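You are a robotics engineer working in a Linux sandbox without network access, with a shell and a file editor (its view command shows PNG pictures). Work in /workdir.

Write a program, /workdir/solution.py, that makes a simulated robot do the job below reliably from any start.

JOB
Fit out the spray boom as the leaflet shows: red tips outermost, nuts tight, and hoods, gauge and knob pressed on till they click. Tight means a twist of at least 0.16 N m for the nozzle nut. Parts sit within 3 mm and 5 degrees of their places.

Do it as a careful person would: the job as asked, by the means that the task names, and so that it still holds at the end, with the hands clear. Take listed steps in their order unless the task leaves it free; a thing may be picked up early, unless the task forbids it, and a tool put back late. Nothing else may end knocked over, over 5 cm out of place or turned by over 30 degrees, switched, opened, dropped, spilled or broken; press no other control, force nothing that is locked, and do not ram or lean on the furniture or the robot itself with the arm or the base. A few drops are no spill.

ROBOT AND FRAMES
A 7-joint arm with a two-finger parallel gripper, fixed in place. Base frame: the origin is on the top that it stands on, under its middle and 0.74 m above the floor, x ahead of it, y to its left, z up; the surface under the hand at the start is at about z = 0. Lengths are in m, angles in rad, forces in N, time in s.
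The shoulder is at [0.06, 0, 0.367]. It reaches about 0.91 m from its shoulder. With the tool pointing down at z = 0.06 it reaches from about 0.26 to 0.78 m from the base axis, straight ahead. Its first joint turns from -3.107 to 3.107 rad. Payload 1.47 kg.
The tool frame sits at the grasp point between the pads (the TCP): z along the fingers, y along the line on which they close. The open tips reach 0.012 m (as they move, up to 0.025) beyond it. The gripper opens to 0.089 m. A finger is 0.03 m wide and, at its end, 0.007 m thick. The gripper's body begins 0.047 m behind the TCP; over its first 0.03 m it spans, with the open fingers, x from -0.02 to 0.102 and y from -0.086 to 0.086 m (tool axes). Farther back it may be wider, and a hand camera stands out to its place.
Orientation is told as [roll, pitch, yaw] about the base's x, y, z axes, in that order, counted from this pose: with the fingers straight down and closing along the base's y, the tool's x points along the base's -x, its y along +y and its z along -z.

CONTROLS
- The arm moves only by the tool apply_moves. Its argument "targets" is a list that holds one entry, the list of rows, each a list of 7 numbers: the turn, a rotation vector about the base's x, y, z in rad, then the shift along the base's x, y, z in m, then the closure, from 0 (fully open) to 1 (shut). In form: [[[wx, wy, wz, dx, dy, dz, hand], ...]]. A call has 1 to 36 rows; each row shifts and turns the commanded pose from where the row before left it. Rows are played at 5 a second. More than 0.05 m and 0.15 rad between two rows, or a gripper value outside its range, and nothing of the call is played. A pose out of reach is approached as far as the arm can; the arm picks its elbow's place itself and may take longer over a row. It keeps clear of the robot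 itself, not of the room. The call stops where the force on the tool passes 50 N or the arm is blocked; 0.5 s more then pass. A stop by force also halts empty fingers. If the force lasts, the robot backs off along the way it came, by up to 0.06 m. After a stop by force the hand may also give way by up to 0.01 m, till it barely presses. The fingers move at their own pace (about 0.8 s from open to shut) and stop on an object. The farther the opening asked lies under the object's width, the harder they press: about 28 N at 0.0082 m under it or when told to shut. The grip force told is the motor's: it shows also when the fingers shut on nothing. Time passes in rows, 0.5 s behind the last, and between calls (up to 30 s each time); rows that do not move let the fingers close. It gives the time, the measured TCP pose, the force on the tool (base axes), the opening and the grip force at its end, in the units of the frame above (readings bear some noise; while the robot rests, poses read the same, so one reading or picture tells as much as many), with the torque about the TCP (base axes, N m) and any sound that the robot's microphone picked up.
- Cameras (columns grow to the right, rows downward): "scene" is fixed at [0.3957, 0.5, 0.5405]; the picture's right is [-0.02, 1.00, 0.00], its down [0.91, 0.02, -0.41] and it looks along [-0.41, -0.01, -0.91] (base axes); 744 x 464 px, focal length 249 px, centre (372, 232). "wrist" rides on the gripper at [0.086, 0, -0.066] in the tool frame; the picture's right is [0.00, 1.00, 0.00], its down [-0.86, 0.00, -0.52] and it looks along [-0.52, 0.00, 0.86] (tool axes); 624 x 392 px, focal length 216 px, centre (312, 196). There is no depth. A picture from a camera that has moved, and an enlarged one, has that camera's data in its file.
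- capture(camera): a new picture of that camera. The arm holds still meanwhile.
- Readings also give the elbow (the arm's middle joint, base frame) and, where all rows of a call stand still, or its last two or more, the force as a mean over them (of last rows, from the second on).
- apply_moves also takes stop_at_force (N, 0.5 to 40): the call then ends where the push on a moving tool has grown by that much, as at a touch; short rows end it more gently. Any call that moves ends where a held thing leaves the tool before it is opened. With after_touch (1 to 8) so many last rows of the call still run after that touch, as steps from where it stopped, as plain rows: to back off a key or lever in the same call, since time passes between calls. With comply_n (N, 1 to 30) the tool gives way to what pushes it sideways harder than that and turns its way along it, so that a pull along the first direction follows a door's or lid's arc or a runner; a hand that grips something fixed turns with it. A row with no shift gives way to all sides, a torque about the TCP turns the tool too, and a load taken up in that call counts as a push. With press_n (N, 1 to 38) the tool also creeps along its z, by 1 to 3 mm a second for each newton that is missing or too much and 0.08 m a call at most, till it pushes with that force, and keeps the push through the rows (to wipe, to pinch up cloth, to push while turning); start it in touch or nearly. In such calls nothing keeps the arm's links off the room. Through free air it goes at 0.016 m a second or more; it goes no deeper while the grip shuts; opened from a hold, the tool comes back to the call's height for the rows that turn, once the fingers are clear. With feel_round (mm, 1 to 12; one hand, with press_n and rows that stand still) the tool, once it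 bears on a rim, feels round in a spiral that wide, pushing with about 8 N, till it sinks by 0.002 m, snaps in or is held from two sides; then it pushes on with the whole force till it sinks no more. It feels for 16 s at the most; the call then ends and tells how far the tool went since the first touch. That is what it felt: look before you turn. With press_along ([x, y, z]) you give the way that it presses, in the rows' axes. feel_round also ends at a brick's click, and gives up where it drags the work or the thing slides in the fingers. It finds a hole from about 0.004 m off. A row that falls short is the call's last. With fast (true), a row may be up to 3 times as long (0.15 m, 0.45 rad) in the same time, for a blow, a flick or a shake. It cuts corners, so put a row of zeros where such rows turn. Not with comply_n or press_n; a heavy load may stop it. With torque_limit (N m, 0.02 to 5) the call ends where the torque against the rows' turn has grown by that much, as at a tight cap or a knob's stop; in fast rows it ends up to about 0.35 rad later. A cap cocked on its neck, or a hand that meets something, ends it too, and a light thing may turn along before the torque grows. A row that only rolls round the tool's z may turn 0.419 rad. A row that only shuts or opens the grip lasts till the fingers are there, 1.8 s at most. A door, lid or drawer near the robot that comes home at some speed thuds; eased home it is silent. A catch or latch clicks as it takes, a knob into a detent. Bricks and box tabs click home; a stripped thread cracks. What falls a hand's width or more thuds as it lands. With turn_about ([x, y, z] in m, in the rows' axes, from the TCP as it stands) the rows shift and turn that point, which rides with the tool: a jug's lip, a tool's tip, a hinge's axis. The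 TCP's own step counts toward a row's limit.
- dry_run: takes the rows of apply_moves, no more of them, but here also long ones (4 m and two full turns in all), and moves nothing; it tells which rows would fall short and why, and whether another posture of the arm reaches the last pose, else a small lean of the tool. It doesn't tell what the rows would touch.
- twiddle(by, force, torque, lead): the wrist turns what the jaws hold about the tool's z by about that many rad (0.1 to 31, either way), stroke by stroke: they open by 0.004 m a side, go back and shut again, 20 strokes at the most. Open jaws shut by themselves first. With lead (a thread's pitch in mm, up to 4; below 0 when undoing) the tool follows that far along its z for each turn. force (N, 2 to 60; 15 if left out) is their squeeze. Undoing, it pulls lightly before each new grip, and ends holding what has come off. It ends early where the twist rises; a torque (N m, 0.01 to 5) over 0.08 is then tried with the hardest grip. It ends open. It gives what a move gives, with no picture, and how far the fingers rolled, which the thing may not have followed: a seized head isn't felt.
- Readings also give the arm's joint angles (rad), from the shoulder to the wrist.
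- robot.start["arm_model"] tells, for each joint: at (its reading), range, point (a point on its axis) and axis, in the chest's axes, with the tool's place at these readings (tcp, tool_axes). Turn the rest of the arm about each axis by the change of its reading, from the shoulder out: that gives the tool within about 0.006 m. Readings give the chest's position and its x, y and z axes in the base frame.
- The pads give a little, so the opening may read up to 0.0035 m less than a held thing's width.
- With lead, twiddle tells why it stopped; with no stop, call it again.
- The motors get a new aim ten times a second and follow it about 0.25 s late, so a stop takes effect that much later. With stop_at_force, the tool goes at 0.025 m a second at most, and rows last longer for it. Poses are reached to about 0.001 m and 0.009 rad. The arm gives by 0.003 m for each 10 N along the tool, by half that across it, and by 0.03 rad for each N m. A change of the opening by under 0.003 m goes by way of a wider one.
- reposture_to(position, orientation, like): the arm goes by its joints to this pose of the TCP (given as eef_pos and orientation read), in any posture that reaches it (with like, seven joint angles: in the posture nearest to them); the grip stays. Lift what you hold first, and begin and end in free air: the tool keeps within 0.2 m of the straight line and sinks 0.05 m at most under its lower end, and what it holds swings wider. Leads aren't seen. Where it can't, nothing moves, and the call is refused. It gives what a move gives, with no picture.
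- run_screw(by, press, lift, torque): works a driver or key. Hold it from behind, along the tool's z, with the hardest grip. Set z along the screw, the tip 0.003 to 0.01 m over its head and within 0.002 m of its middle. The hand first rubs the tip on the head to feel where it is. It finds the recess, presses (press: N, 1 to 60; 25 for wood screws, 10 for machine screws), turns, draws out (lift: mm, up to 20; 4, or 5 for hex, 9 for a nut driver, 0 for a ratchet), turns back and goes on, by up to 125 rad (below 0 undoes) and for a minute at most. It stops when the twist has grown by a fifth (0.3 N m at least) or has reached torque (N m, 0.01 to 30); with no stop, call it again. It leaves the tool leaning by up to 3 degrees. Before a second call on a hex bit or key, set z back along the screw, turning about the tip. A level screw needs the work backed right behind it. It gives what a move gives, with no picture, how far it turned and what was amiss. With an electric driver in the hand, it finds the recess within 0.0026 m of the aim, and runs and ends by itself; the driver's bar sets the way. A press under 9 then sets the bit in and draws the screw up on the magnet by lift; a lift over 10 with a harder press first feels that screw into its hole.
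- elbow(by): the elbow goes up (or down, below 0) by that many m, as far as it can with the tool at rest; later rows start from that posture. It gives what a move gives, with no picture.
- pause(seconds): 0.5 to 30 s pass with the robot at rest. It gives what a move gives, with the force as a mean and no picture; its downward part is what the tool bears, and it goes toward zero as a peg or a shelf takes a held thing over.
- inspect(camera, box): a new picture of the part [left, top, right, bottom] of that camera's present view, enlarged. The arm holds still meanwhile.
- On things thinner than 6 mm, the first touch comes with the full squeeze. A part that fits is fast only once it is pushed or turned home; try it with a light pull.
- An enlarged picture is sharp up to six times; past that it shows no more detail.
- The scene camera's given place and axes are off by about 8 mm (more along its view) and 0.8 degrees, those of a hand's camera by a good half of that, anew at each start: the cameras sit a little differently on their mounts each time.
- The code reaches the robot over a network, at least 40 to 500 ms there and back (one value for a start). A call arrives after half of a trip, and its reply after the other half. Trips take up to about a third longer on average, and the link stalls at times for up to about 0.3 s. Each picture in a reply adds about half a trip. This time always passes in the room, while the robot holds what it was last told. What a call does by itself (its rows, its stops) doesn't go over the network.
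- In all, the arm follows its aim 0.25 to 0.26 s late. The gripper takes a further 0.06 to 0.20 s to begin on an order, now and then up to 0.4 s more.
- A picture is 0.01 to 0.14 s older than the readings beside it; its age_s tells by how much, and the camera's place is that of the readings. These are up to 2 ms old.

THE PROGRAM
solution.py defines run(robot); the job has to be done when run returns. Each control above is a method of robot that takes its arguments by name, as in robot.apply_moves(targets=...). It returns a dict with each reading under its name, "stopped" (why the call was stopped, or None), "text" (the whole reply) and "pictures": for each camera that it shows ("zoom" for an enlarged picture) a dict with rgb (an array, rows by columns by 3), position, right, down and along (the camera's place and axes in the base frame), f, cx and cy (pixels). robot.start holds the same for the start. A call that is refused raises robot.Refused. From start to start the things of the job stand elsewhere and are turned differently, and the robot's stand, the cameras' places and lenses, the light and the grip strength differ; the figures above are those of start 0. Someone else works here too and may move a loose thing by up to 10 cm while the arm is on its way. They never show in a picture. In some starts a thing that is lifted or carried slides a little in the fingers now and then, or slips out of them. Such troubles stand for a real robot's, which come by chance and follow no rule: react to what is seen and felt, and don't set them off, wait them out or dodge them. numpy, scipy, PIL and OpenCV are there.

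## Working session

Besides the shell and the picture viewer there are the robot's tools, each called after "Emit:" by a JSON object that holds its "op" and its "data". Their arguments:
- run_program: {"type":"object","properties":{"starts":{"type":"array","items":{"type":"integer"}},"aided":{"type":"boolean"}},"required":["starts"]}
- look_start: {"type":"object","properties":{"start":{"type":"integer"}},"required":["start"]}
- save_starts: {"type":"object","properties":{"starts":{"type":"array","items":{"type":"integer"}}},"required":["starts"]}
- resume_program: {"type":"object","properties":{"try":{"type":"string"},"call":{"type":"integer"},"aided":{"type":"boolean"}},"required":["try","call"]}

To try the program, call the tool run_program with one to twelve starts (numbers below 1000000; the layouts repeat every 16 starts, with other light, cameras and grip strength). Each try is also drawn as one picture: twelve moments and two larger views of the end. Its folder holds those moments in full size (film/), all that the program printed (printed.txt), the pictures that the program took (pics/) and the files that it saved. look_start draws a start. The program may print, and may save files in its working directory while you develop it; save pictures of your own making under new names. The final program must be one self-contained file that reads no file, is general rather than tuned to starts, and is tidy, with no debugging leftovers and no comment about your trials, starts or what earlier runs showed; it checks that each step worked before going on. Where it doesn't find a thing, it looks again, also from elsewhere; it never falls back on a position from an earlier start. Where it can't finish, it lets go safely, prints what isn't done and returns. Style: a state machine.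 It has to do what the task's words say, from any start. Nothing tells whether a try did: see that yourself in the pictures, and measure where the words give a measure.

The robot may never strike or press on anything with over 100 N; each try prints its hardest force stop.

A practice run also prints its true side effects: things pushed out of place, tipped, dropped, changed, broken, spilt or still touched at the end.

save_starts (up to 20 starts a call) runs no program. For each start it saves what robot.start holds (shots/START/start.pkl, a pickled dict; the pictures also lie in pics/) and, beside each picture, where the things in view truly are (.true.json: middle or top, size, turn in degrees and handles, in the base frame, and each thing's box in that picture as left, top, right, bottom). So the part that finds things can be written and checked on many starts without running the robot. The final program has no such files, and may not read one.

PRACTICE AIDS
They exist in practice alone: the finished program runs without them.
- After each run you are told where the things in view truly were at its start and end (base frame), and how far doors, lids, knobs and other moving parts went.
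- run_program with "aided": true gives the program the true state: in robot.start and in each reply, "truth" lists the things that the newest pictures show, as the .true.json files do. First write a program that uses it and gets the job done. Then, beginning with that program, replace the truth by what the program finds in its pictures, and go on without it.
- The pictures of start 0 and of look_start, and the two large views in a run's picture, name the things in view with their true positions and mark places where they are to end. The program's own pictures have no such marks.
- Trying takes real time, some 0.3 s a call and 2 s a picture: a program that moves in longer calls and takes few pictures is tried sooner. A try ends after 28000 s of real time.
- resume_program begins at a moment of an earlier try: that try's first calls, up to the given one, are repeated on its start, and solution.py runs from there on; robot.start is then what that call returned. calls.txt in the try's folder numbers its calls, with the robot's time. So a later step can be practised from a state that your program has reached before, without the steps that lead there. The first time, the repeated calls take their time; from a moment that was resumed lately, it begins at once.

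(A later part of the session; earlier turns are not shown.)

Emit:
{"op": "run_program", "data": {"starts": [3056,3057,3058,3059,3060,3061,3062,3063,3064,3065,3066,3067]}}

```text
start 3056: the program ran to its end; ended at 1778 s after 815 calls; force stops 0; side effects: none; picture: runs/052_start3056/film.png
truly, at the start (base frame, m): gauze strainer middle [0.435, 0.566, 0.013], turned -162.0 degrees; red spray tip middle [0.09, 0.33, 0.01], turned 85.0 degrees; gauze strainer middle [0.188, 0.745, 0.013], turned 49.0 degrees; blue spray tip middle [0.278, 0.463, 0.01], turned 63.0 degrees; gauze strainer middle [0.277, 0.352, 0.013], turned -41.0 degrees; blue spray tip middle [0.332, 0.006, 0.01], turned 34.0 degrees; gauze strainer middle [0.156, 0.345, 0.013], turned -23.0 degrees; red spray tip middle [0.275, 0.221, 0.01], turned 106.0 degrees; nozzle nut middle [0.407, 0.682, 0.011], turned -34.0 degrees; drift hood middle [0.337, 0.58, 0.025], turned 124.0 degrees; nozzle nut middle [0.154, 0.701, 0.011], turned -168.0 degrees; drift hood middle [0.113, 0.426, 0.025], turned 133.0 degrees; nozzle nut middle [0.266, -0.221, 0.011], turned 39.0 degrees; drift hood middle [0.378, -0.055, 0.025], turned -90.0 degrees; nozzle nut middle [0.224, -0.165, 0.011], turned -176.0 degrees; drift hood middle [0.289, -0.083, 0.025], turned -106.0 degrees
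truly, at the end (base frame, m): blue spray tip middle [0.33, 0.35, 0.077], turned 120.0 degrees; blue spray tip middle [0.33, 0.21, 0.077], turned 160.0 degrees; red spray tip middle [0.329, 0.069, 0.077], turned 111.0 degrees; nozzle nut middle [0.33, 0.49, 0.069], turned -36.0 degrees; drift hood middle [0.33, 0.35, 0.068], turned 115.0 degrees; nozzle nut middle [0.33, 0.35, 0.069], turned 155.0 degrees; drift hood middle [0.33, 0.49, 0.068], turned 114.0 degrees; nozzle nut middle [0.33, 0.07, 0.069], turned 96.0 degrees; drift hood middle [0.33, 0.21, 0.068], turned -43.0 degrees; nozzle nut middle [0.33, 0.21, 0.068], turned -167.0 degrees; drift hood middle [0.33, 0.07, 0.068], turned -74.0 degrees; pressure gauge middle [0.33, 0.28, 0.064], turned 56.0 degrees; tap knob middle [0.41, 0.28, 0.065], turned 148.0 degrees; boom pipe middle [0.393, 0.28, 0.041], turned -90.0 degrees; leaflet middle [0.615, 0.238, 0.133], turned -85.0 degrees
The boom is fitted out.

start 3057: the program ran to its end; ended at 1471 s after 807 calls; force stops 0; side effects: none; picture: runs/052_start3057/film.png
truly, at the start (base frame, m): gauze strainer middle [0.672, 0.08, 0.013], turned 143.0 degrees; red spray tip middle [0.308, -0.02, 0.01], turned 10.0 degrees; gauze strainer middle [0.622, 0.185, 0.013], turned -83.0 degrees; blue spray tip middle [0.289, 0.183, 0.01], turned -74.0 degrees; gauze strainer middle [0.508, 0.177, 0.013], turned -84.0 degrees; blue spray tip middle [0.336, 0.008, 0.01], turned -106.0 degrees; gauze strainer middle [0.365, 0.065, 0.013], turned 165.0 degrees; red spray tip middle [0.294, 0.023, 0.01], turned -72.0 degrees; nozzle nut middle [0.688, 0.308, 0.011], turned -96.0 degrees; drift hood middle [0.522, 0.299, 0.025],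 turned 173.0 degrees; nozzle nut middle [0.312, 0.274, 0.011], turned -91.0 degrees; drift hood middle [0.742, 0.137, 0.025], turned 56.0 degrees; nozzle nut middle [0.041, -0.335, 0.011], turned 40.0 degrees; drift hood middle [0.057, -0.233, 0.025], turned -110.0 degrees; nozzle nut middle [0.211, -0.315, 0.011], turned 63.0 degrees; drift hood middle [-0.065, -0.349, 0.025], turned -14.0 degrees
truly, at the end (base frame, m): blue spray tip middle [0.311, -0.084, 0.077], turned -140.0 degrees; blue spray tip middle [0.409, 0.014, 0.077], turned -62.0 degrees; red spray tip middle [0.211, -0.184, 0.077], turned -78.0 degrees; nozzle nut middle [0.41, 0.014, 0.069], turned -120.0 degrees; drift hood middle [0.41, 0.014, 0.068], turned 145.0 degrees; nozzle nut middle [0.509, 0.113, 0.068], turned 143.0 degrees; drift hood middle [0.509, 0.113, 0.068], turned 58.0 degrees; nozzle nut middle [0.311, -0.085, 0.068], turned 73.0 degrees; drift hood middle [0.311, -0.085, 0.068], turned -35.0 degrees; nozzle nut middle [0.212, -0.184, 0.068], turned -10.0 degrees; drift hood middle [0.212, -0.184, 0.068], turned 49.0 degrees; pressure gauge middle [0.36, -0.035, 0.064], turned 29.0 degrees; tap knob middle [0.417, -0.092, 0.065], turned 73.0 degrees; boom pipe middle [0.405, -0.08, 0.041], turned -135.0 degrees; leaflet middle [0.541, -0.289, 0.133], turned -145.0 degrees
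The boom is fitted out.

start 3058: the program ran to its end; ended at 1464 s after 850 calls; force stops 0; side effects: none; picture: runs/052_start3058/film.png
truly, at the start (base frame, m): gauze strainer middle [0.509, 0.346, 0.013], turned -9.0 degrees; red spray tip middle [0.134, -0.194, 0.01], turned -73.0 degrees; gauze strainer middle [0.32, 0.289, 0.013], turned -104.0 degrees; blue spray tip middle [0.487, 0.165, 0.01], turned 151.0 degrees; gauze strainer middle [0.716, 0.205, 0.013], turned -119.0 degrees; gauze strainer middle [0.432, 0.107, 0.013], turned 134.0 degrees; red spray tip middle [0.385, -0.318, 0.01], turned -153.0 degrees; nozzle nut middle [0.659, 0.274, 0.011], turned -86.0 degrees; drift hood middle [0.81, 0.217, 0.025], turned 72.0 degrees; nozzle nut middle [0.461, 0.397, 0.011], turned -103.0 degrees; drift hood middle [0.55, 0.444, 0.025], turned -169.0 degrees; nozzle nut middle [0.147, -0.28, 0.011], turned 25.0 degrees; drift hood middle [0.206, -0.219, 0.025], turned 106.0 degrees; nozzle nut middle [0.179, 0.067, 0.011], turned 170.0 degrees; drift hood middle [0.076, -0.312, 0.025], turned -75.0 degrees; pressure gauge middle [0.371, 0.187, 0.018], turned -166.0 degrees
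truly, at the end (base frame, m): red spray tip middle [0.282, -0.113, 0.077], turned -28.0 degrees; blue spray tip middle [0.48, 0.085, 0.077], turned -150.0 degrees; drift hood middle [0.48, 0.085, 0.068], turned 67.0 degrees; nozzle nut middle [0.48, 0.085, 0.069], turned -152.0 degrees; drift hood middle [0.579, 0.184, 0.068], turned 165.0 degrees; nozzle nut middle [0.381, -0.014, 0.069], turned 115.0 degrees; drift hood middle [0.381, -0.014, 0.068], turned 160.0 degrees; nozzle nut middle [0.282, -0.113, 0.069], turned 115.0 degrees; drift hood middle [0.282, -0.113, 0.068], turned -13.0 degrees; pressure gauge middle [0.431, 0.035, 0.064], turned 172.0 degrees; tap knob middle [0.487, -0.021, 0.065], turned 58.0 degrees; boom pipe middle [0.475, -0.009, 0.041], turned -135.0 degrees; leaflet middle [0.656, -0.152, 0.133], turned -133.0 degrees
The boom is fitted out.

start 3059: the program ran to its end; ended at 1501 s after 821 calls; force stops 0; side effects: none; picture: runs/052_start3059/film.png
truly, at the start (base frame, m): gauze strainer middle [0.602, 0.247, 0.013], turned 165.0 degrees; red spray tip middle [0.402, 0.071, 0.01], turned -4.0 degrees; gauze strainer middle [0.424, 0.33, 0.013], turned -140.0 degrees; blue spray tip middle [0.345, 0.23, 0.01], turned 35.0 degrees; gauze strainer middle [0.71, 0.204, 0.013], turned -79.0 degrees; blue spray tip middle [0.212, -0.094, 0.01], turned -145.0 degrees; gauze strainer middle [0.393, 0.248, 0.013], turned 20.0 degrees; red spray tip middle [0.152, -0.092, 0.01], turned 116.0 degrees; nozzle nut middle [0.413, 0.383, 0.011], turned -48.0 degrees; drift hood middle [0.695, 0.326, 0.025], turned 44.0 degrees; nozzle nut middle [0.495, 0.175, 0.011], turned 48.0 degrees; drift hood middle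 [0.776, 0.235, 0.025], turned -122.0 degrees; nozzle nut middle [0.34, -0.341, 0.011], turned -69.0 degrees; drift hood middle [0.187, -0.206, 0.025], turned 128.0 degrees; nozzle nut middle [0.088, -0.15, 0.011], turned -24.0 degrees; drift hood middle [0.167, -0.325, 0.025], turned -61.0 degrees
truly, at the end (base frame, m): blue spray tip middle [0.48, 0.085, 0.077], turned 9.0 degrees; red spray tip middle [0.282, -0.113, 0.077], turned 79.0 degrees; drift hood middle [0.48, 0.085, 0.068], turned 30.0 degrees; nozzle nut middle [0.48, 0.085, 0.068], turned 67.0 degrees; drift hood middle [0.579, 0.184, 0.068], turned -123.0 degrees; nozzle nut middle [0.282, -0.113, 0.068], turned -127.0 degrees; drift hood middle [0.381, -0.014, 0.068], turned -177.0 degrees; nozzle nut middle [0.381, -0.014, 0.068], turned -31.0 degrees; drift hood middle [0.282, -0.113, 0.068], turned -13.0 degrees; pressure gauge middle [0.431, 0.035, 0.064], turned -50.0 degrees; tap knob middle [0.487, -0.021, 0.065], turned -23.0 degrees; boom pipe middle [0.475, -0.009, 0.041], turned -135.0 degrees; leaflet middle [0.603, -0.215, 0.133], turned -144.0 degrees
The boom is fitted out.

start 3060: the program ran to its end; ended at 1467 s after 803 calls; force stops 0; side effects: none; picture: runs/052_start3060/film.png
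truly, at the start (base frame, m): gauze strainer middle [0.556, -0.284, 0.013], turned -29.0 degrees; red spray tip middle [0.069, -0.491, 0.01], turned -62.0 degrees; gauze strainer middle [0.629, -0.306, 0.013], turned 144.0 degrees; gauze strainer middle [0.346, -0.231, 0.013], turned 65.0 degrees; blue spray tip middle [-0.226, -0.336, 0.01], turned -129.0 degrees; gauze strainer middle [0.385, -0.162, 0.018], turned -138.0 degrees; red spray tip middle [0.274, -0.119, 0.007], turned -2.0 degrees; nozzle nut middle [0.77, -0.18, 0.011], turned 40.0 degrees; drift hood middle [0.456, 0.022, 0.025], turned -140.0 degrees; nozzle nut middle [0.625, -0.361, 0.011], turned -87.0 degrees; drift hood middle [0.667, -0.163, 0.025], turned -37.0 degrees; nozzle nut middle [0.095, -0.222, 0.011], turned 52.0 degrees; drift hood middle [-0.005, -0.195, 0.025], turned -81.0 degrees; nozzle nut middle [-0.192, -0.409, 0.011], turned 83.0 degrees; drift hood middle [-0.07, -0.308, 0.025], turned -75.0 degrees; pressure gauge middle [0.385, -0.086, 0.018], turned -117.0 degrees
truly, at the end (base frame, m): blue spray tip middle [0.209, -0.28, 0.077], turned 37.0 degrees; blue spray tip middle [0.349, -0.28, 0.077], turned -44.0 degrees; red spray tip middle [0.069, -0.279, 0.077], turned 59.0 degrees; nozzle nut middle [0.35, -0.28, 0.069], turned 140.0 degrees; drift hood middle [0.35, -0.28, 0.068], turned 171.0 degrees; nozzle nut middle [0.49, -0.28, 0.068], turned -179.0 degrees; drift hood middle [0.49, -0.28, 0.068], turned -51.0 degrees; nozzle nut middle [0.21, -0.28, 0.069], turned 73.0 degrees; drift hood middle [0.21, -0.28, 0.068], turned -18.0 degrees; nozzle nut middle [0.07, -0.28, 0.069], turned 91.0 degrees; drift hood middle [0.07, -0.28, 0.068], turned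 -52.0 degrees; pressure gauge middle [0.28, -0.28, 0.064], turned -139.0 degrees; tap knob middle [0.28, -0.36, 0.065], turned 161.0 degrees; boom pipe middle [0.28, -0.343, 0.041], turned -180.0 degrees; leaflet middle [0.344, -0.566, 0.133], turned -173.0 degrees
pick: the part has slipped out of the fingers
The boom is fitted out.

start 3061: the program ran to its end; ended at 1384 s after 832 calls; force stops 0; side effects: none; picture: runs/052_start3061/film.png
truly, at the start (base frame, m): gauze strainer middle [0.557, 0.158, 0.013], turned 88.0 degrees; red spray tip middle [0.335, -0.024, 0.007], turned 69.0 degrees; gauze strainer middle [0.668, 0.292, 0.013], turned 101.0 degrees; blue spray tip middle [0.508, 0.186, 0.01], turned -122.0 degrees; gauze strainer middle [0.322, 0.197, 0.013], turned -176.0 degrees; blue spray tip middle [0.207, -0.166, 0.01], turned -53.0 degrees; gauze strainer middle [0.648, 0.123, 0.013], turned 170.0 degrees; red spray tip middle [0.19, -0.251, 0.01], turned -46.0 degrees; nozzle nut middle [0.797, 0.17, 0.011], turned 162.0 degrees; drift hood middle [0.454, 0.303, 0.025], turned -18.0 degrees; nozzle nut middle [0.547, 0.219, 0.011], turned 131.0 degrees; drift hood middle [0.658, 0.208, 0.025], turned -75.0 degrees; nozzle nut middle [0.126, -0.19, 0.011], turned -179.0 degrees; drift hood middle [0.095, -0.416, 0.025], turned 79.0 degrees; nozzle nut middle [0.352, -0.469, 0.011], turned 167.0 degrees; drift hood middle [0.19, -0.384, 0.025], turned -55.0 degrees
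truly, at the end (base frame, m): red spray tip middle [0.247, -0.219, 0.077], turned 133.0 degrees; blue spray tip middle [0.445, -0.021, 0.077], turned -151.0 degrees; blue spray tip middle [0.346, -0.12, 0.077], turned -48.0 degrees; nozzle nut middle [0.445, -0.021, 0.069], turned 120.0 degrees; drift hood middle [0.544, 0.078, 0.068], turned -48.0 degrees; drift hood middle [0.445, -0.021, 0.068], turned -91.0 degrees; nozzle nut middle [0.247, -0.219, 0.069], turned -150.0 degrees; drift hood middle [0.346, -0.12, 0.068], turned 142.0 degrees; nozzle nut middle [0.346, -0.12, 0.069], turned -79.0 degrees; drift hood middle [0.247, -0.219, 0.068], turned -34.0 degrees; pressure gauge middle [0.396, -0.07, 0.064], turned -16.0 degrees; tap knob middle [0.452, -0.127, 0.065], turned 103.0 degrees; boom pipe middle [0.44, -0.115, 0.041], turned -135.0 degrees; leaflet middle [0.561, -0.285, 0.133], turned -136.0 degrees
carry: the part has slipped out of the fingers
The boom is fitted out.

start 3062: the program ran to its end; ended at 1455 s after 869 calls; force stops 0; side effects: none; picture: runs/052_start3062/film.png
truly, at the start (base frame, m): gauze strainer middle [0.594, 0.248, 0.013], turned -33.0 degrees; red spray tip middle [0.375, -0.024, 0.01], turned -54.0 degrees; gauze strainer middle [0.294, 0.194, 0.013], turned 58.0 degrees; blue spray tip middle [0.405, 0.005, 0.01], turned -168.0 degrees; gauze strainer middle [0.457, 0.073, 0.013], turned 1.0 degrees; blue spray tip middle [0.123, -0.373, 0.01], turned 142.0 degrees; gauze strainer middle [0.481, 0.238, 0.013], turned 97.0 degrees; red spray tip middle [0.205, 0.044, 0.01], turned 107.0 degrees; nozzle nut middle [0.786, 0.015, 0.011], turned 27.0 degrees; drift hood middle [0.514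, 0.157, 0.025], turned 90.0 degrees; nozzle nut middle [0.799, 0.137, 0.011], turned 156.0 degrees; drift hood middle [0.638, 0.121, 0.025], turned 158.0 degrees; nozzle nut middle [0.122, -0.29, 0.011], turned 143.0 degrees; drift hood middle [0.199, -0.364, 0.025], turned 139.0 degrees; nozzle nut middle [0.012, -0.344, 0.011], turned -32.0 degrees; drift hood middle [0.365, -0.482, 0.025], turned 18.0 degrees
truly, at the end (base frame, m): blue spray tip middle [0.41, -0.057, 0.077], turned 44.0 degrees; blue spray tip middle [0.311, -0.155, 0.077], turned -170.0 degrees; red spray tip middle [0.212, -0.254, 0.077], turned 28.0 degrees; nozzle nut middle [0.41, -0.057, 0.068], turned 43.0 degrees; drift hood middle [0.41, -0.057, 0.068], turned 65.0 degrees; nozzle nut middle [0.509, 0.042, 0.069], turned 142.0 degrees; drift hood middle [0.509, 0.042, 0.068], turned 152.0 degrees; nozzle nut middle [0.311, -0.155, 0.069], turned -136.0 degrees; drift hood middle [0.311, -0.155, 0.068], turned -169.0 degrees; nozzle nut middle [0.212, -0.254, 0.069], turned 2.0 degrees; drift hood middle [0.212, -0.254, 0.068], turned 95.0 degrees; pressure gauge middle [0.36, -0.106, 0.064], turned 63.0 degrees; tap knob middle [0.417, -0.163, 0.065], turned -14.0 degrees; boom pipe middle [0.405, -0.15, 0.041], turned -135.0 degrees; leaflet middle [0.592, -0.323, 0.133], turned -129.0 degrees
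The boom is fitted out.

start 3063: the program ran to its end; ended at 1569 s after 816 calls; force stops 0; side effects: none; picture: runs/052_start3063/film.png
truly, at the start (base frame, m): gauze strainer middle [0.694, -0.317, 0.013], turned -177.0 degrees; red spray tip middle [0.107, -0.365, 0.01], turned 79.0 degrees; gauze strainer middle [0.475, -0.224, 0.013], turned 179.0 degrees; blue spray tip middle [0.525, -0.061, 0.01], turned -149.0 degrees; gauze strainer middle [0.651, -0.246, 0.013], turned 2.0 degrees; blue spray tip middle [0.166, -0.233, 0.01], turned 178.0 degrees; gauze strainer middle [0.589, -0.037, 0.013], turned 121.0 degrees; red spray tip middle [0.273, -0.229, 0.01], turned -60.0 degrees; nozzle nut middle [0.78, -0.129, 0.011], turned 21.0 degrees; drift hood middle [0.653, -0.174, 0.025], turned 148.0 degrees; nozzle nut middle [0.331, -0.216, 0.011], turned -161.0 degrees; drift hood middle [0.682, -0.396, 0.025], turned -47.0 degrees; nozzle nut middle [0.091, -0.263, 0.011], turned -139.0 degrees; drift hood middle [0.018, -0.412, 0.025], turned -33.0 degrees; nozzle nut middle [-0.058, -0.182, 0.011], turned 12.0 degrees; drift hood middle [0.009, -0.32, 0.025], turned -108.0 degrees
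truly, at the end (base frame, m): red spray tip middle [0.169, -0.279, 0.077], turned 158.0 degrees; blue spray tip middle [0.45, -0.279, 0.077], turned -177.0 degrees; blue spray tip middle [0.309, -0.279, 0.077], turned -138.0 degrees; red spray tip middle [0.589, -0.279, 0.077], turned -1.0 degrees; nozzle nut middle [0.59, -0.279, 0.069], turned -132.0 degrees; drift hood middle [0.45, -0.279, 0.068], turned 129.0 degrees; nozzle nut middle [0.45, -0.279, 0.069], turned 88.0 degrees; drift hood middle [0.59, -0.279, 0.068], turned -32.0 degrees; nozzle nut middle [0.17, -0.279, 0.069], turned -21.0 degrees; drift hood middle [0.31, -0.279, 0.068], turned 17.0 degrees; nozzle nut middle [0.31, -0.279, 0.068], turned -5.0 degrees; drift hood middle [0.17, -0.279, 0.068], turned -81.0 degrees; pressure gauge middle [0.38, -0.279, 0.064], turned -47.0 degrees; tap knob middle [0.38, -0.359, 0.065], turned 116.0 degrees; boom pipe middle [0.38, -0.342, 0.041], turned 180.0 degrees; leaflet middle [0.284, -0.592, 0.133], turned -175.0 degrees
The boom is fitted out.

start 3064: the program ran to its end; ended at 1540 s after 879 calls; force stops 0; side effects: none; picture: runs/052_start3064/film.png
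truly, at the start (base frame, m): gauze strainer middle [0.273, 0.669, 0.013], turned -81.0 degrees; red spray tip middle [0.214, 0.386, 0.01], turned 156.0 degrees; gauze strainer middle [0.066, 0.654, 0.013], turned -169.0 degrees; blue spray tip middle [0.206, 0.432, 0.01], turned 120.0 degrees; gauze strainer middle [0.353, 0.548, 0.013], turned -132.0 degrees; blue spray tip middle [0.182, -0.02, 0.01], turned 73.0 degrees; gauze strainer middle [0.232, 0.496, 0.013], turned -7.0 degrees; red spray tip middle [0.06, 0.328, 0.01], turned -173.0 degrees; nozzle nut middle [0.235, 0.571, 0.011], turned 24.0 degrees; drift hood middle [0.467, 0.697, 0.025], turned 152.0 degrees; nozzle nut middle [0.199, 0.659, 0.011], turned -169.0 degrees; drift hood middle [0.357, 0.649, 0.025], turned -67.0 degrees; nozzle nut middle [0.182, -0.21, 0.011], turned -102.0 degrees; drift hood middle [0.391, -0.147, 0.025], turned -146.0 degrees; nozzle nut middle [0.235, -0.062, 0.011], turned 3.0 degrees; drift hood middle [0.289, -0.141, 0.025], turned 69.0 degrees
truly, at the end (base frame, m): red spray tip middle [0.28, 0.069, 0.077], turned 81.0 degrees; blue spray tip middle [0.28, 0.35, 0.077], turned 176.0 degrees; blue spray tip middle [0.28, 0.21, 0.077], turned 128.0 degrees; red spray tip middle [0.279, 0.489, 0.077], turned -11.0 degrees; nozzle nut middle [0.279, 0.49, 0.069], turned 13.0 degrees; drift hood middle [0.279, 0.49, 0.068], turned 161.0 degrees; nozzle nut middle [0.279, 0.35, 0.069], turned 178.0 degrees; drift hood middle [0.279, 0.35, 0.068], turned -75.0 degrees; nozzle nut middle [0.28, 0.07, 0.069], turned -22.0 degrees; drift hood middle [0.28, 0.21, 0.068], turned -78.0 degrees; nozzle nut middle [0.28, 0.21, 0.068], turned -32.0 degrees; drift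 hood middle [0.28, 0.07, 0.068], turned 122.0 degrees; pressure gauge middle [0.279, 0.28, 0.064], turned -70.0 degrees; tap knob middle [0.359, 0.28, 0.065], turned 159.0 degrees; boom pipe middle [0.342, 0.28, 0.041], turned -90.0 degrees; leaflet middle [0.577, 0.397, 0.133], turned -89.0 degrees
The boom is fitted out.

start 3065: the program ran to its end; ended at 613 s after 435 calls; force stops 0; side effects: none; picture: runs/052_start3065/film.png
truly, at the start (base frame, m): gauze strainer middle [0.42, 0.471, 0.013], turned 169.0 degrees; red spray tip middle [0.46, 0.199, 0.01], turned -53.0 degrees; gauze strainer middle [0.422, 0.359, 0.013], turned -154.0 degrees; blue spray tip middle [0.475, 0.396, 0.01], turned -6.0 degrees; gauze strainer middle [0.539, 0.414, 0.013], turned -80.0 degrees; blue spray tip middle [0.195, -0.248, 0.01], turned -178.0 degrees; gauze strainer middle [0.366, 0.292, 0.013], turned -104.0 degrees; nozzle nut middle [0.548, 0.297, 0.011], turned 47.0 degrees; drift hood middle [0.774, 0.312, 0.025], turned 13.0 degrees; nozzle nut middle [0.379, 0.149, 0.011], turned 13.0 degrees; drift hood middle [0.737, 0.208, 0.025], turned -150.0 degrees; nozzle nut middle [0.095, -0.307, 0.011], turned 31.0 degrees; drift hood middle [0.4, -0.299, 0.025], turned -103.0 degrees; nozzle nut middle [0.274, -0.289, 0.011], turned 98.0 degrees; drift hood middle [0.059, -0.236, 0.025], turned -51.0 degrees; pressure gauge middle [0.242, 0.196, 0.018], turned -97.0 degrees
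truly, at the end (base frame, m): gauze strainer middle [0.347, 0.021, 0.06], turned 111.0 degrees; red spray tip middle [0.764, 0.662, 0.009], turned -40.0 degrees; blue spray tip middle [0.195, -0.248, 0.01], turned -178.0 degrees; red spray tip middle [0.248, -0.078, 0.077], turned -48.0 degrees; nozzle nut middle [0.548, 0.297, 0.011], turned 47.0 degrees; drift hood middle [0.774, 0.312, 0.025], turned 13.0 degrees; nozzle nut middle [0.379, 0.149, 0.011], turned 13.0 degrees; drift hood middle [0.737, 0.208, 0.025], turned -150.0 degrees; nozzle nut middle [0.095, -0.307, 0.011], turned 31.0 degrees; drift hood middle [0.4, -0.299, 0.025], turned -103.0 degrees; nozzle nut middle [0.274, -0.289, 0.011], turned 98.0 degrees; drift hood middle [0.059, -0.236, 0.025], turned -51.0 degrees; pressure gauge middle [0.242, 0.196, 0.018], turned -97.0 degrees; tap knob middle [0.23, -0.17, 0.01], turned 109.0 degrees
carry: the part has slipped out of the fingers
plan: no way to grip the part
Not done: red tip on nozzle 4, blue tip on nozzle 2, blue tip on nozzle 3, nut on nozzle 1, nut on nozzle 2, nut on nozzle 3, nut on nozzle 4, hood on nozzle 1, hood on nozzle 2, hood on nozzle 3, hood on nozzle 4, gauge on tee, knob on tap

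start 3066: the program ran to its end; ended at 1586 s after 830 calls; force stops 0; side effects: none; picture: runs/052_start3066/film.png
truly, at the start (base frame, m): gauze strainer middle [0.323, 0.682, 0.013], turned -33.0 degrees; gauze strainer middle [0.454, 0.563, 0.013], turned -17.0 degrees; blue spray tip middle [0.284, 0.034, 0.01], turned 134.0 degrees; gauze strainer middle [0.271, 0.499, 0.013], turned -22.0 degrees; blue spray tip middle [0.272, -0.036, 0.01], turned 6.0 degrees; gauze strainer middle [0.241, 0.324, 0.013], turned -19.0 degrees; nozzle nut middle [0.155, 0.522, 0.011], turned 106.0 degrees; drift hood middle [0.396, 0.564, 0.025], turned -1.0 degrees; nozzle nut middle [0.389, 0.485, 0.011], turned -12.0 degrees; drift hood middle [0.039, 0.481, 0.025], turned -5.0 degrees; nozzle nut middle [0.213, -0.267, 0.011], turned 158.0 degrees; drift hood middle [0.337, -0.126, 0.025], turned 23.0 degrees; nozzle nut middle [0.52, -0.131, 0.011], turned -174.0 degrees; drift hood middle [0.379, -0.229, 0.025], turned -62.0 degrees; pressure gauge middle [0.124, 0.375, 0.018], turned 80.0 degrees; tap knob middle [0.457, 0.079, 0.01], turned -95.0 degrees
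truly, at the end (base frame, m): blue spray tip middle [0.329, 0.11, 0.077], turned 157.0 degrees; blue spray tip middle [0.33, 0.25, 0.077], turned 54.0 degrees; red spray tip middle [0.329, -0.03, 0.077], turned 59.0 degrees; nozzle nut middle [0.33, 0.39, 0.068], turned -11.0 degrees; drift hood middle [0.33, 0.25, 0.068], turned -18.0 degrees; nozzle nut middle [0.33, 0.25, 0.068], turned -115.0 degrees; drift hood middle [0.33, 0.39, 0.068], turned -50.0 degrees; nozzle nut middle [0.33, 0.11, 0.069], turned -118.0 degrees; drift hood middle [0.33, 0.11, 0.068], turned 97.0 degrees; drift hood middle [0.33, -0.03, 0.068], turned -30.0 degrees; pressure gauge middle [0.33, 0.18, 0.064], turned 53.0 degrees; tap knob middle [0.41, 0.18, 0.065], turned -122.0 degrees; boom pipe middle [0.393, 0.18, 0.041], turned -90.0 degrees; leaflet middle [0.607, 0.174, 0.133], turned -89.0 degrees
The boom is fitted out.

start 3067: the program ran to its end; ended at 1507 s after 850 calls; force stops 0; side effects: none; picture: runs/052_start3067/film.png
truly, at the start (base frame, m): gauze strainer middle [0.169, 0.617, 0.013], turned -173.0 degrees; red spray tip middle [0.274, 0.24, 0.007], turned -98.0 degrees; gauze strainer middle [0.268, 0.092, 0.013], turned -84.0 degrees; blue spray tip middle [0.154, 0.31, 0.01], turned -52.0 degrees; gauze strainer middle [0.127, 0.449, 0.013], turned 137.0 degrees; blue spray tip middle [0.465, -0.062, 0.01], turned 148.0 degrees; gauze strainer middle [0.268, 0.561, 0.013], turned 173.0 degrees; red spray tip middle [0.173, -0.195, 0.01], turned -6.0 degrees; nozzle nut middle [0.109, 0.586, 0.011], turned -59.0 degrees; drift hood middle [0.415, 0.603, 0.025], turned 45.0 degrees; nozzle nut middle [0.349, 0.526, 0.011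], turned -115.0 degrees; drift hood middle [0.255, 0.316, 0.025], turned -162.0 degrees; nozzle nut middle [0.253, 0.172, 0.011], turned -39.0 degrees; drift hood middle [0.506, -0.198, 0.025], turned 166.0 degrees; nozzle nut middle [0.56, -0.104, 0.011], turned -18.0 degrees; drift hood middle [0.22, -0.122, 0.025], turned 24.0 degrees
truly, at the end (base frame, m): red spray tip middle [0.331, 0.439, 0.077], turned 44.0 degrees; blue spray tip middle [0.33, 0.299, 0.077], turned 87.0 degrees; blue spray tip middle [0.33, 0.159, 0.077], turned -171.0 degrees; red spray tip middle [0.33, 0.02, 0.077], turned 61.0 degrees; nozzle nut middle [0.33, 0.3, 0.069], turned -95.0 degrees; drift hood middle [0.331, 0.44, 0.068], turned 44.0 degrees; nozzle nut middle [0.331, 0.44, 0.069], turned -136.0 degrees; drift hood middle [0.33, 0.3, 0.068], turned -157.0 degrees; nozzle nut middle [0.33, 0.16, 0.069], turned -166.0 degrees; drift hood middle [0.33, 0.16, 0.068], turned -136.0 degrees; nozzle nut middle [0.329, 0.02, 0.069], turned 0.0 degrees; drift hood middle [0.329, 0.02, 0.068], turned 68.0 degrees; pressure gauge middle [0.33, 0.23, 0.064], turned -94.0 degrees; tap knob middle [0.41, 0.229, 0.065], turned 171.0 degrees; boom pipe middle [0.393, 0.23, 0.041], turned -90.0 degrees; leaflet middle [0.618, 0.233, 0.133], turned -94.0 degrees
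pick: the part is not between the fingers
The boom is fitted out.
```

```bash
cd /workdir; cat src/g_move.py; sed -n '95,218p' src/c_arm.py
```

```text
# ---------------------------------------------------------------- planning the arm's way

LINK_RADIUS = 0.05
AWKWARDNESS = np.array([0, 0, 0.6, 0, 0.4, 0, 0.1])     # for each joint, of one rad out of its middle
EASY_POSTURE = (-0.4, 0, 2.1, 0, 1, 0)                  # from the second joint on
FOLDED = 3.0                                            # the elbow's angle beyond which the arm is cramped
BODY_SKIN = np.vstack([box_skin(box, 0.035) for box in HAND_BODY])


def hand_points(gap, load=None):
    return np.vstack([BODY_SKIN, *map(box_corners, finger_boxes(gap)), *([load.skin()[::2]] if load else [])])


class Pilot:
    """Takes the hand from place to place, clear of what stands on the bench."""

    def __init__(self, arm, eye, bench, kinematics):
        self.arm, self.eye, self.bench, self.kinematics = arm, eye, bench, kinematics

    def room(self, points, without=()):
        """The least distance of these points from the table and the things on it."""
        return min(self.bench.distance(points, without).min(), points[:, 2].min())

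    def arm_room(self, joints, without=()):
        """The least distance of the arm from the bench, and of the hand from the upper arm."""
        hand, forearm, upper_arm = self.kinematics.links(joints)
        from_itself = np.linalg.norm(np.vstack([hand, forearm[:2]])[:, None] - upper_arm, axis=2).min() - 0.07
        from_bench = self.bench.distance(np.vstack([forearm, upper_arm[3:]]), without, 0.1).min()
        return min(from_bench, forearm[:, 2].min(), from_itself) - LINK_RADIUS

    def way_is_clear(self, start, end, hand):
        """Whether the arm and these points of the hand keep their room between two sets of joint angles."""
        postures = np.linspace(start, end, 3 + int(abs(end - start) @ [14, 14, 8, 10, 5, 5, 2]))
        tcps, tools, _, _ = self.kinematics.forward(postures)

        def room(n):
            return min(self.room(Pose(tcps[n], tools[n]).out(hand)), self.arm_room(postures[n]))

        first, last = room(0), room(-1)
        needed = min(0.022, 0.7 * first, 0.7 * last, first - MM)
        return last > needed and all(room(n) > needed for n in range(1, len(postures) - 1))

    def swing(self, goal, joints, start):
        """Go to a pose by the joints, in pieces so straight that the robot has no cause to choose a way of its own.

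        A piece that is refused is halved, and in the end gone straight.
        """
        halfway, turns = self.stop_at((start + joints) / 2), abs(joints - start)
        bulge = halfway[0].p - (self.stop_at(start)[0].p + goal.p) / 2
        if turns[:6].max() < 1.2 and np.linalg.norm(bulge * [1, 1, 3]) < 0.09 and self.arm.swing(goal, joints):
            return
        if turns.max() < 0.3:
            self.arm.line(goal, step=0.03)
        else:
            self.swing(*halfway, start)
            self.swing(goal, joints, halfway[1])

    def stop_at(self, joints):
        (tcp,), (tool,), _, _ = self.kinematics.forward(joints[None])
        return Pose(tcp, tool), joints

    def hub(self, pose):
        """A high and easy pose with its joints, on the same side of the shoulder as the given one."""
        x, y, _ = pose.p - self.kinematics.points[0]
        return self.stop_at(np.r_[np.clip(np.arctan2(y, x), -2.3, 2.3), EASY_POSTURE])

    def above(self, pose, joints):
        """Higher poses with their joints: where a flipped wrist can turn back, straight above, and in easy reach."""
        foot = self.kinematics.points[0] * [1, 1, 0]
        offset = pose.p * [1, 1, 0] - foot
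        upright = Rot.align_vectors([-UP], [pose.R[:, 2]])[0].as_matrix() @ pose.R
        poses = [pose.shifted(shift) for shift in (0.04 * UP, 0.1 * UP, 0.02 * unit(offset) - 0.06 * pose.R[:, 2])]
        for height, nearest, farthest in ((0.18, 0.22, 0.7), (0.25, 0.3, 0.6), (0.32, 0.36, 0.42), (0.45, 0.45, 0.52)):
            place = foot + np.clip(np.linalg.norm(offset), nearest, farthest) * unit(offset) + max(height, pose.p[2]) * UP
            poses.append(Pose(place, pose.R if height < 0.3 else upright))
        postures, usable = self.kinematics.onward(poses, joints)
        raised = [self.stop_at(q * [1, 0, 1, 1, 1, 1, 1]) for q in (joints, *postures[usable][-2:]) if abs(q[4]) > 2]
        return [*raised, *compress(zip(poses, postures), usable), self.hub(pose)]

    def route(self, start, end, hand):
        """The shortest clear chain of poses with their joints from one to another, by way of higher ones."""
        if self.way_is_clear(start[1], end[1], hand):
            return [end]
        stops = [start, end, *self.above(*start), *self.above(*end)]
        postures = np.array([joints for _, joints in stops])
        apart = abs(postures[:, None] - postures).max(2) + 0.3
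        frontier, reached = [(apart[0, n] + apart[n, 1], apart[0, n], [0, n]) for n in range(2, len(stops))], {0}
        frontier.sort()
        while frontier:
            _, length, chain = heappop(frontier)
            before, last = chain[-2:]
            if last not in reached and self.way_is_clear(postures[before], postures[last], hand):
                if last == 1:
                    return [stops[n] for n in chain[1:]]
                reached.add(last)
                for n in range(len(stops)):
                    heappush(frontier, (length + apart[last, n] + apart[n, 1] * (n != 1), length + apart[last, n], [*chain, n]))
        return []

    def can_leave(self, pose, joints, gap):
        """Whether there is a clear way from a pose up into free air."""
        return any(self.route((pose, joints), high, hand_points(gap)) for high in self.above(pose, joints)[-2:])

    def route_to(self, goal, joints, load=None):
        return self.route((self.arm.pose, self.arm.joints), (goal, joints), hand_points(self.arm.gap, load))

    def travel(self, route):
        if not route:
            raise Unable("no clear way for the arm")
        for stop in route:
            self.swing(*stop, self.arm.joints)
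        self.arm.line(route[-1][0])

    def point_camera(self, place, target, roll=None):
        """Bring the camera to a place, looking at the target; roll is the last joint's preferred angle."""
        along = unit(target - place)
        axes = np.stack([*across(along), along], 1)
        poses = [self.eye.tool_for(Pose(place, axes @ turn(UP, spin) @ turn([1, 0, 0], nod)))
                 for spin in np.radians(np.arange(0, 360, 20)) for nod in (0, -0.3)]

        def cost(option):
            joints = option[1]
            awkward = abs(joints) @ AWKWARDNESS + 10 * max(0, joints[3] - FOLDED)
            if roll is None:
                return awkward + 0.4 * abs(joints - self.arm.joints).max() + 0.4 * abs(joints[6])
            return awkward + 3 * abs(joints[6] - roll)

        hand = hand_points(self.arm.gap)
        usable = ((pose, joints) for pose, joints in sorted(self.kinematics.postures(poses), key=cost)
                  if min(self.room(pose.out(hand)), self.arm_room(joints)) > 0.025)
        for pose, joints in islice(usable, 2):
            if route := self.route_to(pose, joints):
                self.travel(route)
                return True
        return False

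    def watch(self, part, distance, slants, unlike=()):
        """Bring the camera to where it sees a part well, from another side than the given places."""
        skin = part.skin()[::3] + 2 * MM * UP
        camera = self.arm.pose.out(self.eye.mount.p)
        options = []
        for rank, slant in enumerate(slants):
            for bearing in np.radians(np.arange(0, 360, 30 if slant else 360)):
                way = np.cos(slant) * UP + np.sin(slant) * level(bearing)
                place = part.middle + distance * way
                hidden = self.bench.hides(place, skin, [part]).mean()
                if hidden < 0.9 and all(angle_between(way, unit(other - part.middle)) > 0.5 for other in unlike):
                    options.append((rank + 8 * hidden + np.linalg.norm(place - camera), place))
        return any(self.point_camera(place, part.middle) for _, place in sorted(options, key=lambda option: option[0]))
        return list(compress(zip(poses, q), reached & self.within_limits(q)))

    def onward(self, poses, joints):
        """Joint angles for poses that are come to from the given joint angles, and which of them can be used."""
        q, reached = self.solve(poses, joints)
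        return q, reached & self.within_limits(q)

    def links(self, q):
        """Points along the middle of the hand, of wrist and forearm, and of shoulder and upper arm."""
        tcp, tool, points, axes = (value[0] for value in self.forward(q[None]))
        hand = Pose(tcp, tool).out([(0, 0, -0.02), (0, 0, -0.08), (0, 0, -0.14), (0.065, 0, -0.08)])
        forearm = np.vstack([tcp - np.outer([0.2, 0.25], tool[:, 2]),
                             points[4] - np.outer([0, 0.06, 0.12, 0.2, 0.3], axes[4])])
        upper_arm = np.vstack([points[1] - np.outer([0.06], UP), np.linspace(points[1], points[3], 6)])
        return hand, forearm, upper_arm


class Arm:
    """The robot's controls, with the commanded pose, the grip and the sounds kept track of."""

    def __init__(self, robot):
        self.robot = robot
        self.holding = None     # width of the thing in the fingers
        self.sounds = ""
        self.note(robot.start)
        self.aim = self.pose
        self.asked_gap = self.gap

    def note(self, reply):
        self.reply = reply
        self.pose = Pose(np.array(reply["eef_pos"], float), tool_axes(reply["orientation"]))
        self.joints = np.array(reply["joint angles"], float)
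        self.gap = reply["finger_gap"]
        self.sounds += str(reply.get("heard", ""))

    def check_hold(self):
        if self.holding and self.gap < max(self.holding - 0.0045, self.asked_gap + 0.001):
            self.holding = None
            self.aim = self.pose
            raise Unable("the part has slipped out of the fingers")

    def play(self, rows, **options):
        closure = float(np.clip(1 - self.asked_gap / OPEN_GAP, 0, 1))
        self.note(self.robot.apply_moves(targets=[[[*map(float, row), closure] for row in rows]], **options))

    def line(self, goal, step=0.015, touch=None):
        """Move straight to a pose. With touch (N), stop at such a push and tell whether there was one."""
        start, shift = self.aim, (goal.p - self.aim.p).round(ROW_DIGITS)
        spin = Rot.from_matrix(goal.R @ start.R.T).as_rotvec().round(ROW_DIGITS)
        count = int(np.clip(np.ceil(max(np.linalg.norm(shift) / step, np.linalg.norm(spin) / 0.1)), 1, 34))
        rows = list(np.diff(np.linspace(0, np.r_[spin, shift], count + 1).round(ROW_DIGITS), axis=0))
        if touch:
            self.play(rows, stop_at_force=touch)
        else:
            self.play(rows + [np.zeros(6)] * int(np.linalg.norm(shift) > 0.004))
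        stopped = bool(self.reply["stopped"])
        share = (self.pose.p - start.p) @ shift / (shift @ shift + 1e-12) if stopped else 1
        self.aim = Pose(start.p + share * shift, Rot.from_rotvec(share * spin).as_matrix() @ start.R)
        self.check_hold()
        if stopped and "left the tool" in self.reply["stopped"] and not self.holding:
            self.aim = self.pose
            return self.line(goal, step, touch)
        if (stopped and not touch) or np.linalg.norm(self.pose.p - self.aim.p) > 0.012:
            self.aim = self.pose
            raise Unable(f"the arm did not get there ({self.reply['stopped']})")
        return stopped

    def settle(self, goal, within, tries=6):
        """Ask for a pose again till it is met closely: each order is followed with a small error of its own."""
        for _ in range(tries):
            miss = goal.p - self.pose.p
            if np.linalg.norm(miss) < within:
                return
            self.line(goal.shifted(0.5 * (miss + self.aim.p - goal.p)))
        if np.linalg.norm(goal.p - self.pose.p) > 3 * within:
            raise Unable("something holds the hand off")

    def is_hemmed_in(self):
        """Whether what is held meets something on both sides."""
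        middle = self.aim
        touches = [self.line(middle.shifted(side * middle.R[:, 1]), step=0.001, touch=2) for side in (0.005, -0.005)]
        self.line(middle)
        return all(touches)

    def grip(self, gap):
        self.asked_gap = float(np.clip(gap, 0, OPEN_GAP))
        self.play([np.zeros(6)] * 2)

    def let_go(self, gap):
        self.holding = None
        self.grip(gap)

    def swing(self, goal, joints):
        """Go to a pose by the joints; tells whether the robot took the order."""
        try:
            self.note(self.robot.reposture_to(position=goal.p.tolist(), orientation=orientation_of(goal.R),
                                              like=joints.tolist()))
        except self.robot.Refused as DEBUG_why:
            DEBUG("refused", self.joints, joints, DEBUG_why)
            return False
        DEBUG_SWING(joints, self.joints)
        arrived = not self.reply["stopped"] and np.linalg.norm(self.pose.p - goal.p) < 0.008
        self.aim = goal if arrived else self.pose
        self.check_hold()
        if not arrived:
            raise Unable(f"the arm was stopped on its way ({self.reply['stopped']})")
        return True

    def can_follow(self, *goals):
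        """Whether straight moves through these poses are in reach from here."""
        rows, last = [], self.aim
        for goal in goals:
            rows.append([*Rot.from_matrix(goal.R @ last.R.T).as_rotvec().tolist(), *(goal.p - last.p).tolist(),
                         float(1 - self.asked_gap / OPEN_GAP)])
            last = goal
        return "would fall short" not in self.robot.dry_run(targets=[rows])["text"]

    def screw(self, angle, torque, pitch):
        """Turn what is between the fingers; tells whether the torque was reached."""
        self.holding = None
        self.note(self.robot.twiddle(by=angle, torque=torque, lead=pitch))
        self.aim, self.asked_gap = self.pose, self.gap
        DEBUG("screw", self.reply["fingers rolled"], self.pose.p)
        return "torque asked" in (self.reply["stopped"] or "")
```

View /workdir/runs/052_start3065/film.png

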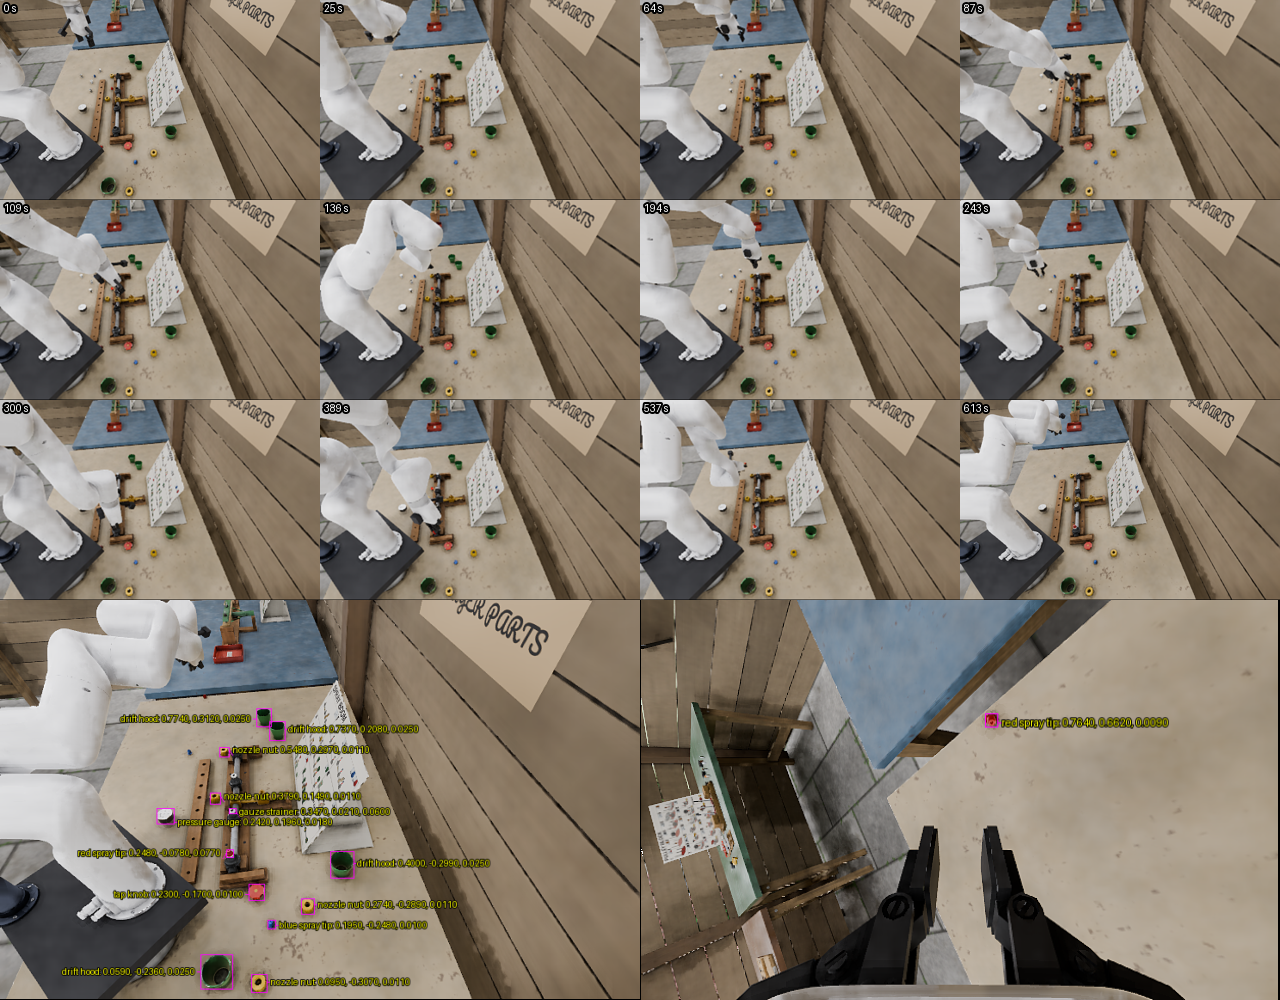

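```bash
cd /workdir; grep -n -v -E "capture|inspect|dry_run" runs/052_start3065/calls.txt | sed -n '215,260p' | cut -d: -f2- | cut -c1-130; cat dev/drops.py | head -30; grep -l "slipped" runs/*/printed.txt | wc -l; grep -c "slipped" $(grep -l "slipped" runs/*/printed.txt) | tr '\n' ' '; grep -h slipped runs/*/printed.txt | sort | uniq -c
```

```text
291 398.7 s apply_moves
292 399.7 s apply_moves
293 402.5 s apply_moves
294 404.0 s apply_moves
295 405.4 s apply_moves
296 407.0 s apply_moves
298 409.5 s reposture_to
299 411.5 s reposture_to
300 412.3 s apply_moves
302 413.8 s apply_moves
303 416.2 s apply_moves
304 417.9 s apply_moves
305 420.6 s apply_moves
306 422.1 s apply_moves
307 424.7 s apply_moves
308 426.9 s reposture_to
309 429.6 s reposture_to
310 431.4 s reposture_to
311 432.2 s apply_moves
315 436.0 s apply_moves
316 437.9 s apply_moves
317 439.7 s apply_moves
318 441.8 s reposture_to
319 443.2 s apply_moves
320 444.8 s apply_moves
321 446.1 s reposture_to
322 446.9 s apply_moves
324 448.5 s reposture_to
325 449.3 s apply_moves
327 452.6 s reposture_to
328 453.4 s apply_moves
330 454.8 s reposture_to
331 455.6 s apply_moves
334 457.6 s reposture_to
335 459.1 s reposture_to
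336 459.9 s apply_moves
338 476.3 s apply_moves
339 477.6 s reposture_to
340 479.9 s reposture_to
341 481.4 s reposture_to
342 482.3 s reposture_to
343 483.1 s apply_moves
347 485.3 s reposture_to
348 486.1 s apply_moves
351 488.5 s reposture_to
352 489.3 s apply_moves
import sys,re
# one line per drop: what followed until the next accept
for d in sys.argv[1:]:
    print('#####',d); cur=None
    for l in open(f'runs/{d}/log.txt'):
        m=re.match(r'\[(\d+) \d+\] (.*)',l)
        if not m: continue
        c,t=m.groups()
        if t.startswith('TESTDROP'):
            if cur: print(*cur)
            cur=[c,'DROP',t.split('[')[0][9:].strip()+':']; continue
        ev=None
        if t.startswith('PLAN'):
            k=re.search(r'tilt (\S+) slant (\S+)',t); ev=f"P{c}({t[5:8]} {k[1]} s{k[2]}{' R' if '-> [' in t else ''})"
        elif t.startswith('TROUBLE'): ev='T('+re.search(r"\(['\"](.{0,32})",t)[1].split("'")[0].replace('the ','')+')'
        elif t.startswith('!!') and 'relocate' not in t and 'held off' not in t: ev=t.split()[1]
        elif t=='== search': ev='S'
        if ev:
            if not cur: cur=[c,'-']
            cur.append(ev)
        if cur and (t=='== accept' or 'GIVE' in t):
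            if cur[1]=='DROP' or len(cur)>3: print(*cur,'OK' if 'accept' in t else '',c)
            cur=None
13
runs/026_start195/printed.txt:1 runs/029_start1000/printed.txt:1 runs/030_start2000/printed.txt:1 runs/030_start2012/printed.txt:1 runs/030_start2015/printed.txt:1 runs/033_start2052/printed.txt:1 runs/035_start3008/printed.txt:2 runs/039_start3020/printed.txt:2 runs/042_start3020/printed.txt:1 runs/051_start3052/printed.txt:1 runs/052_start3060/printed.txt:1 runs/052_start3061/printed.txt:1 runs/052_start3065/printed.txt:1       8 carry: the part has slipped out of the fingers
      7 pick: the part has slipped out of the fingers
```

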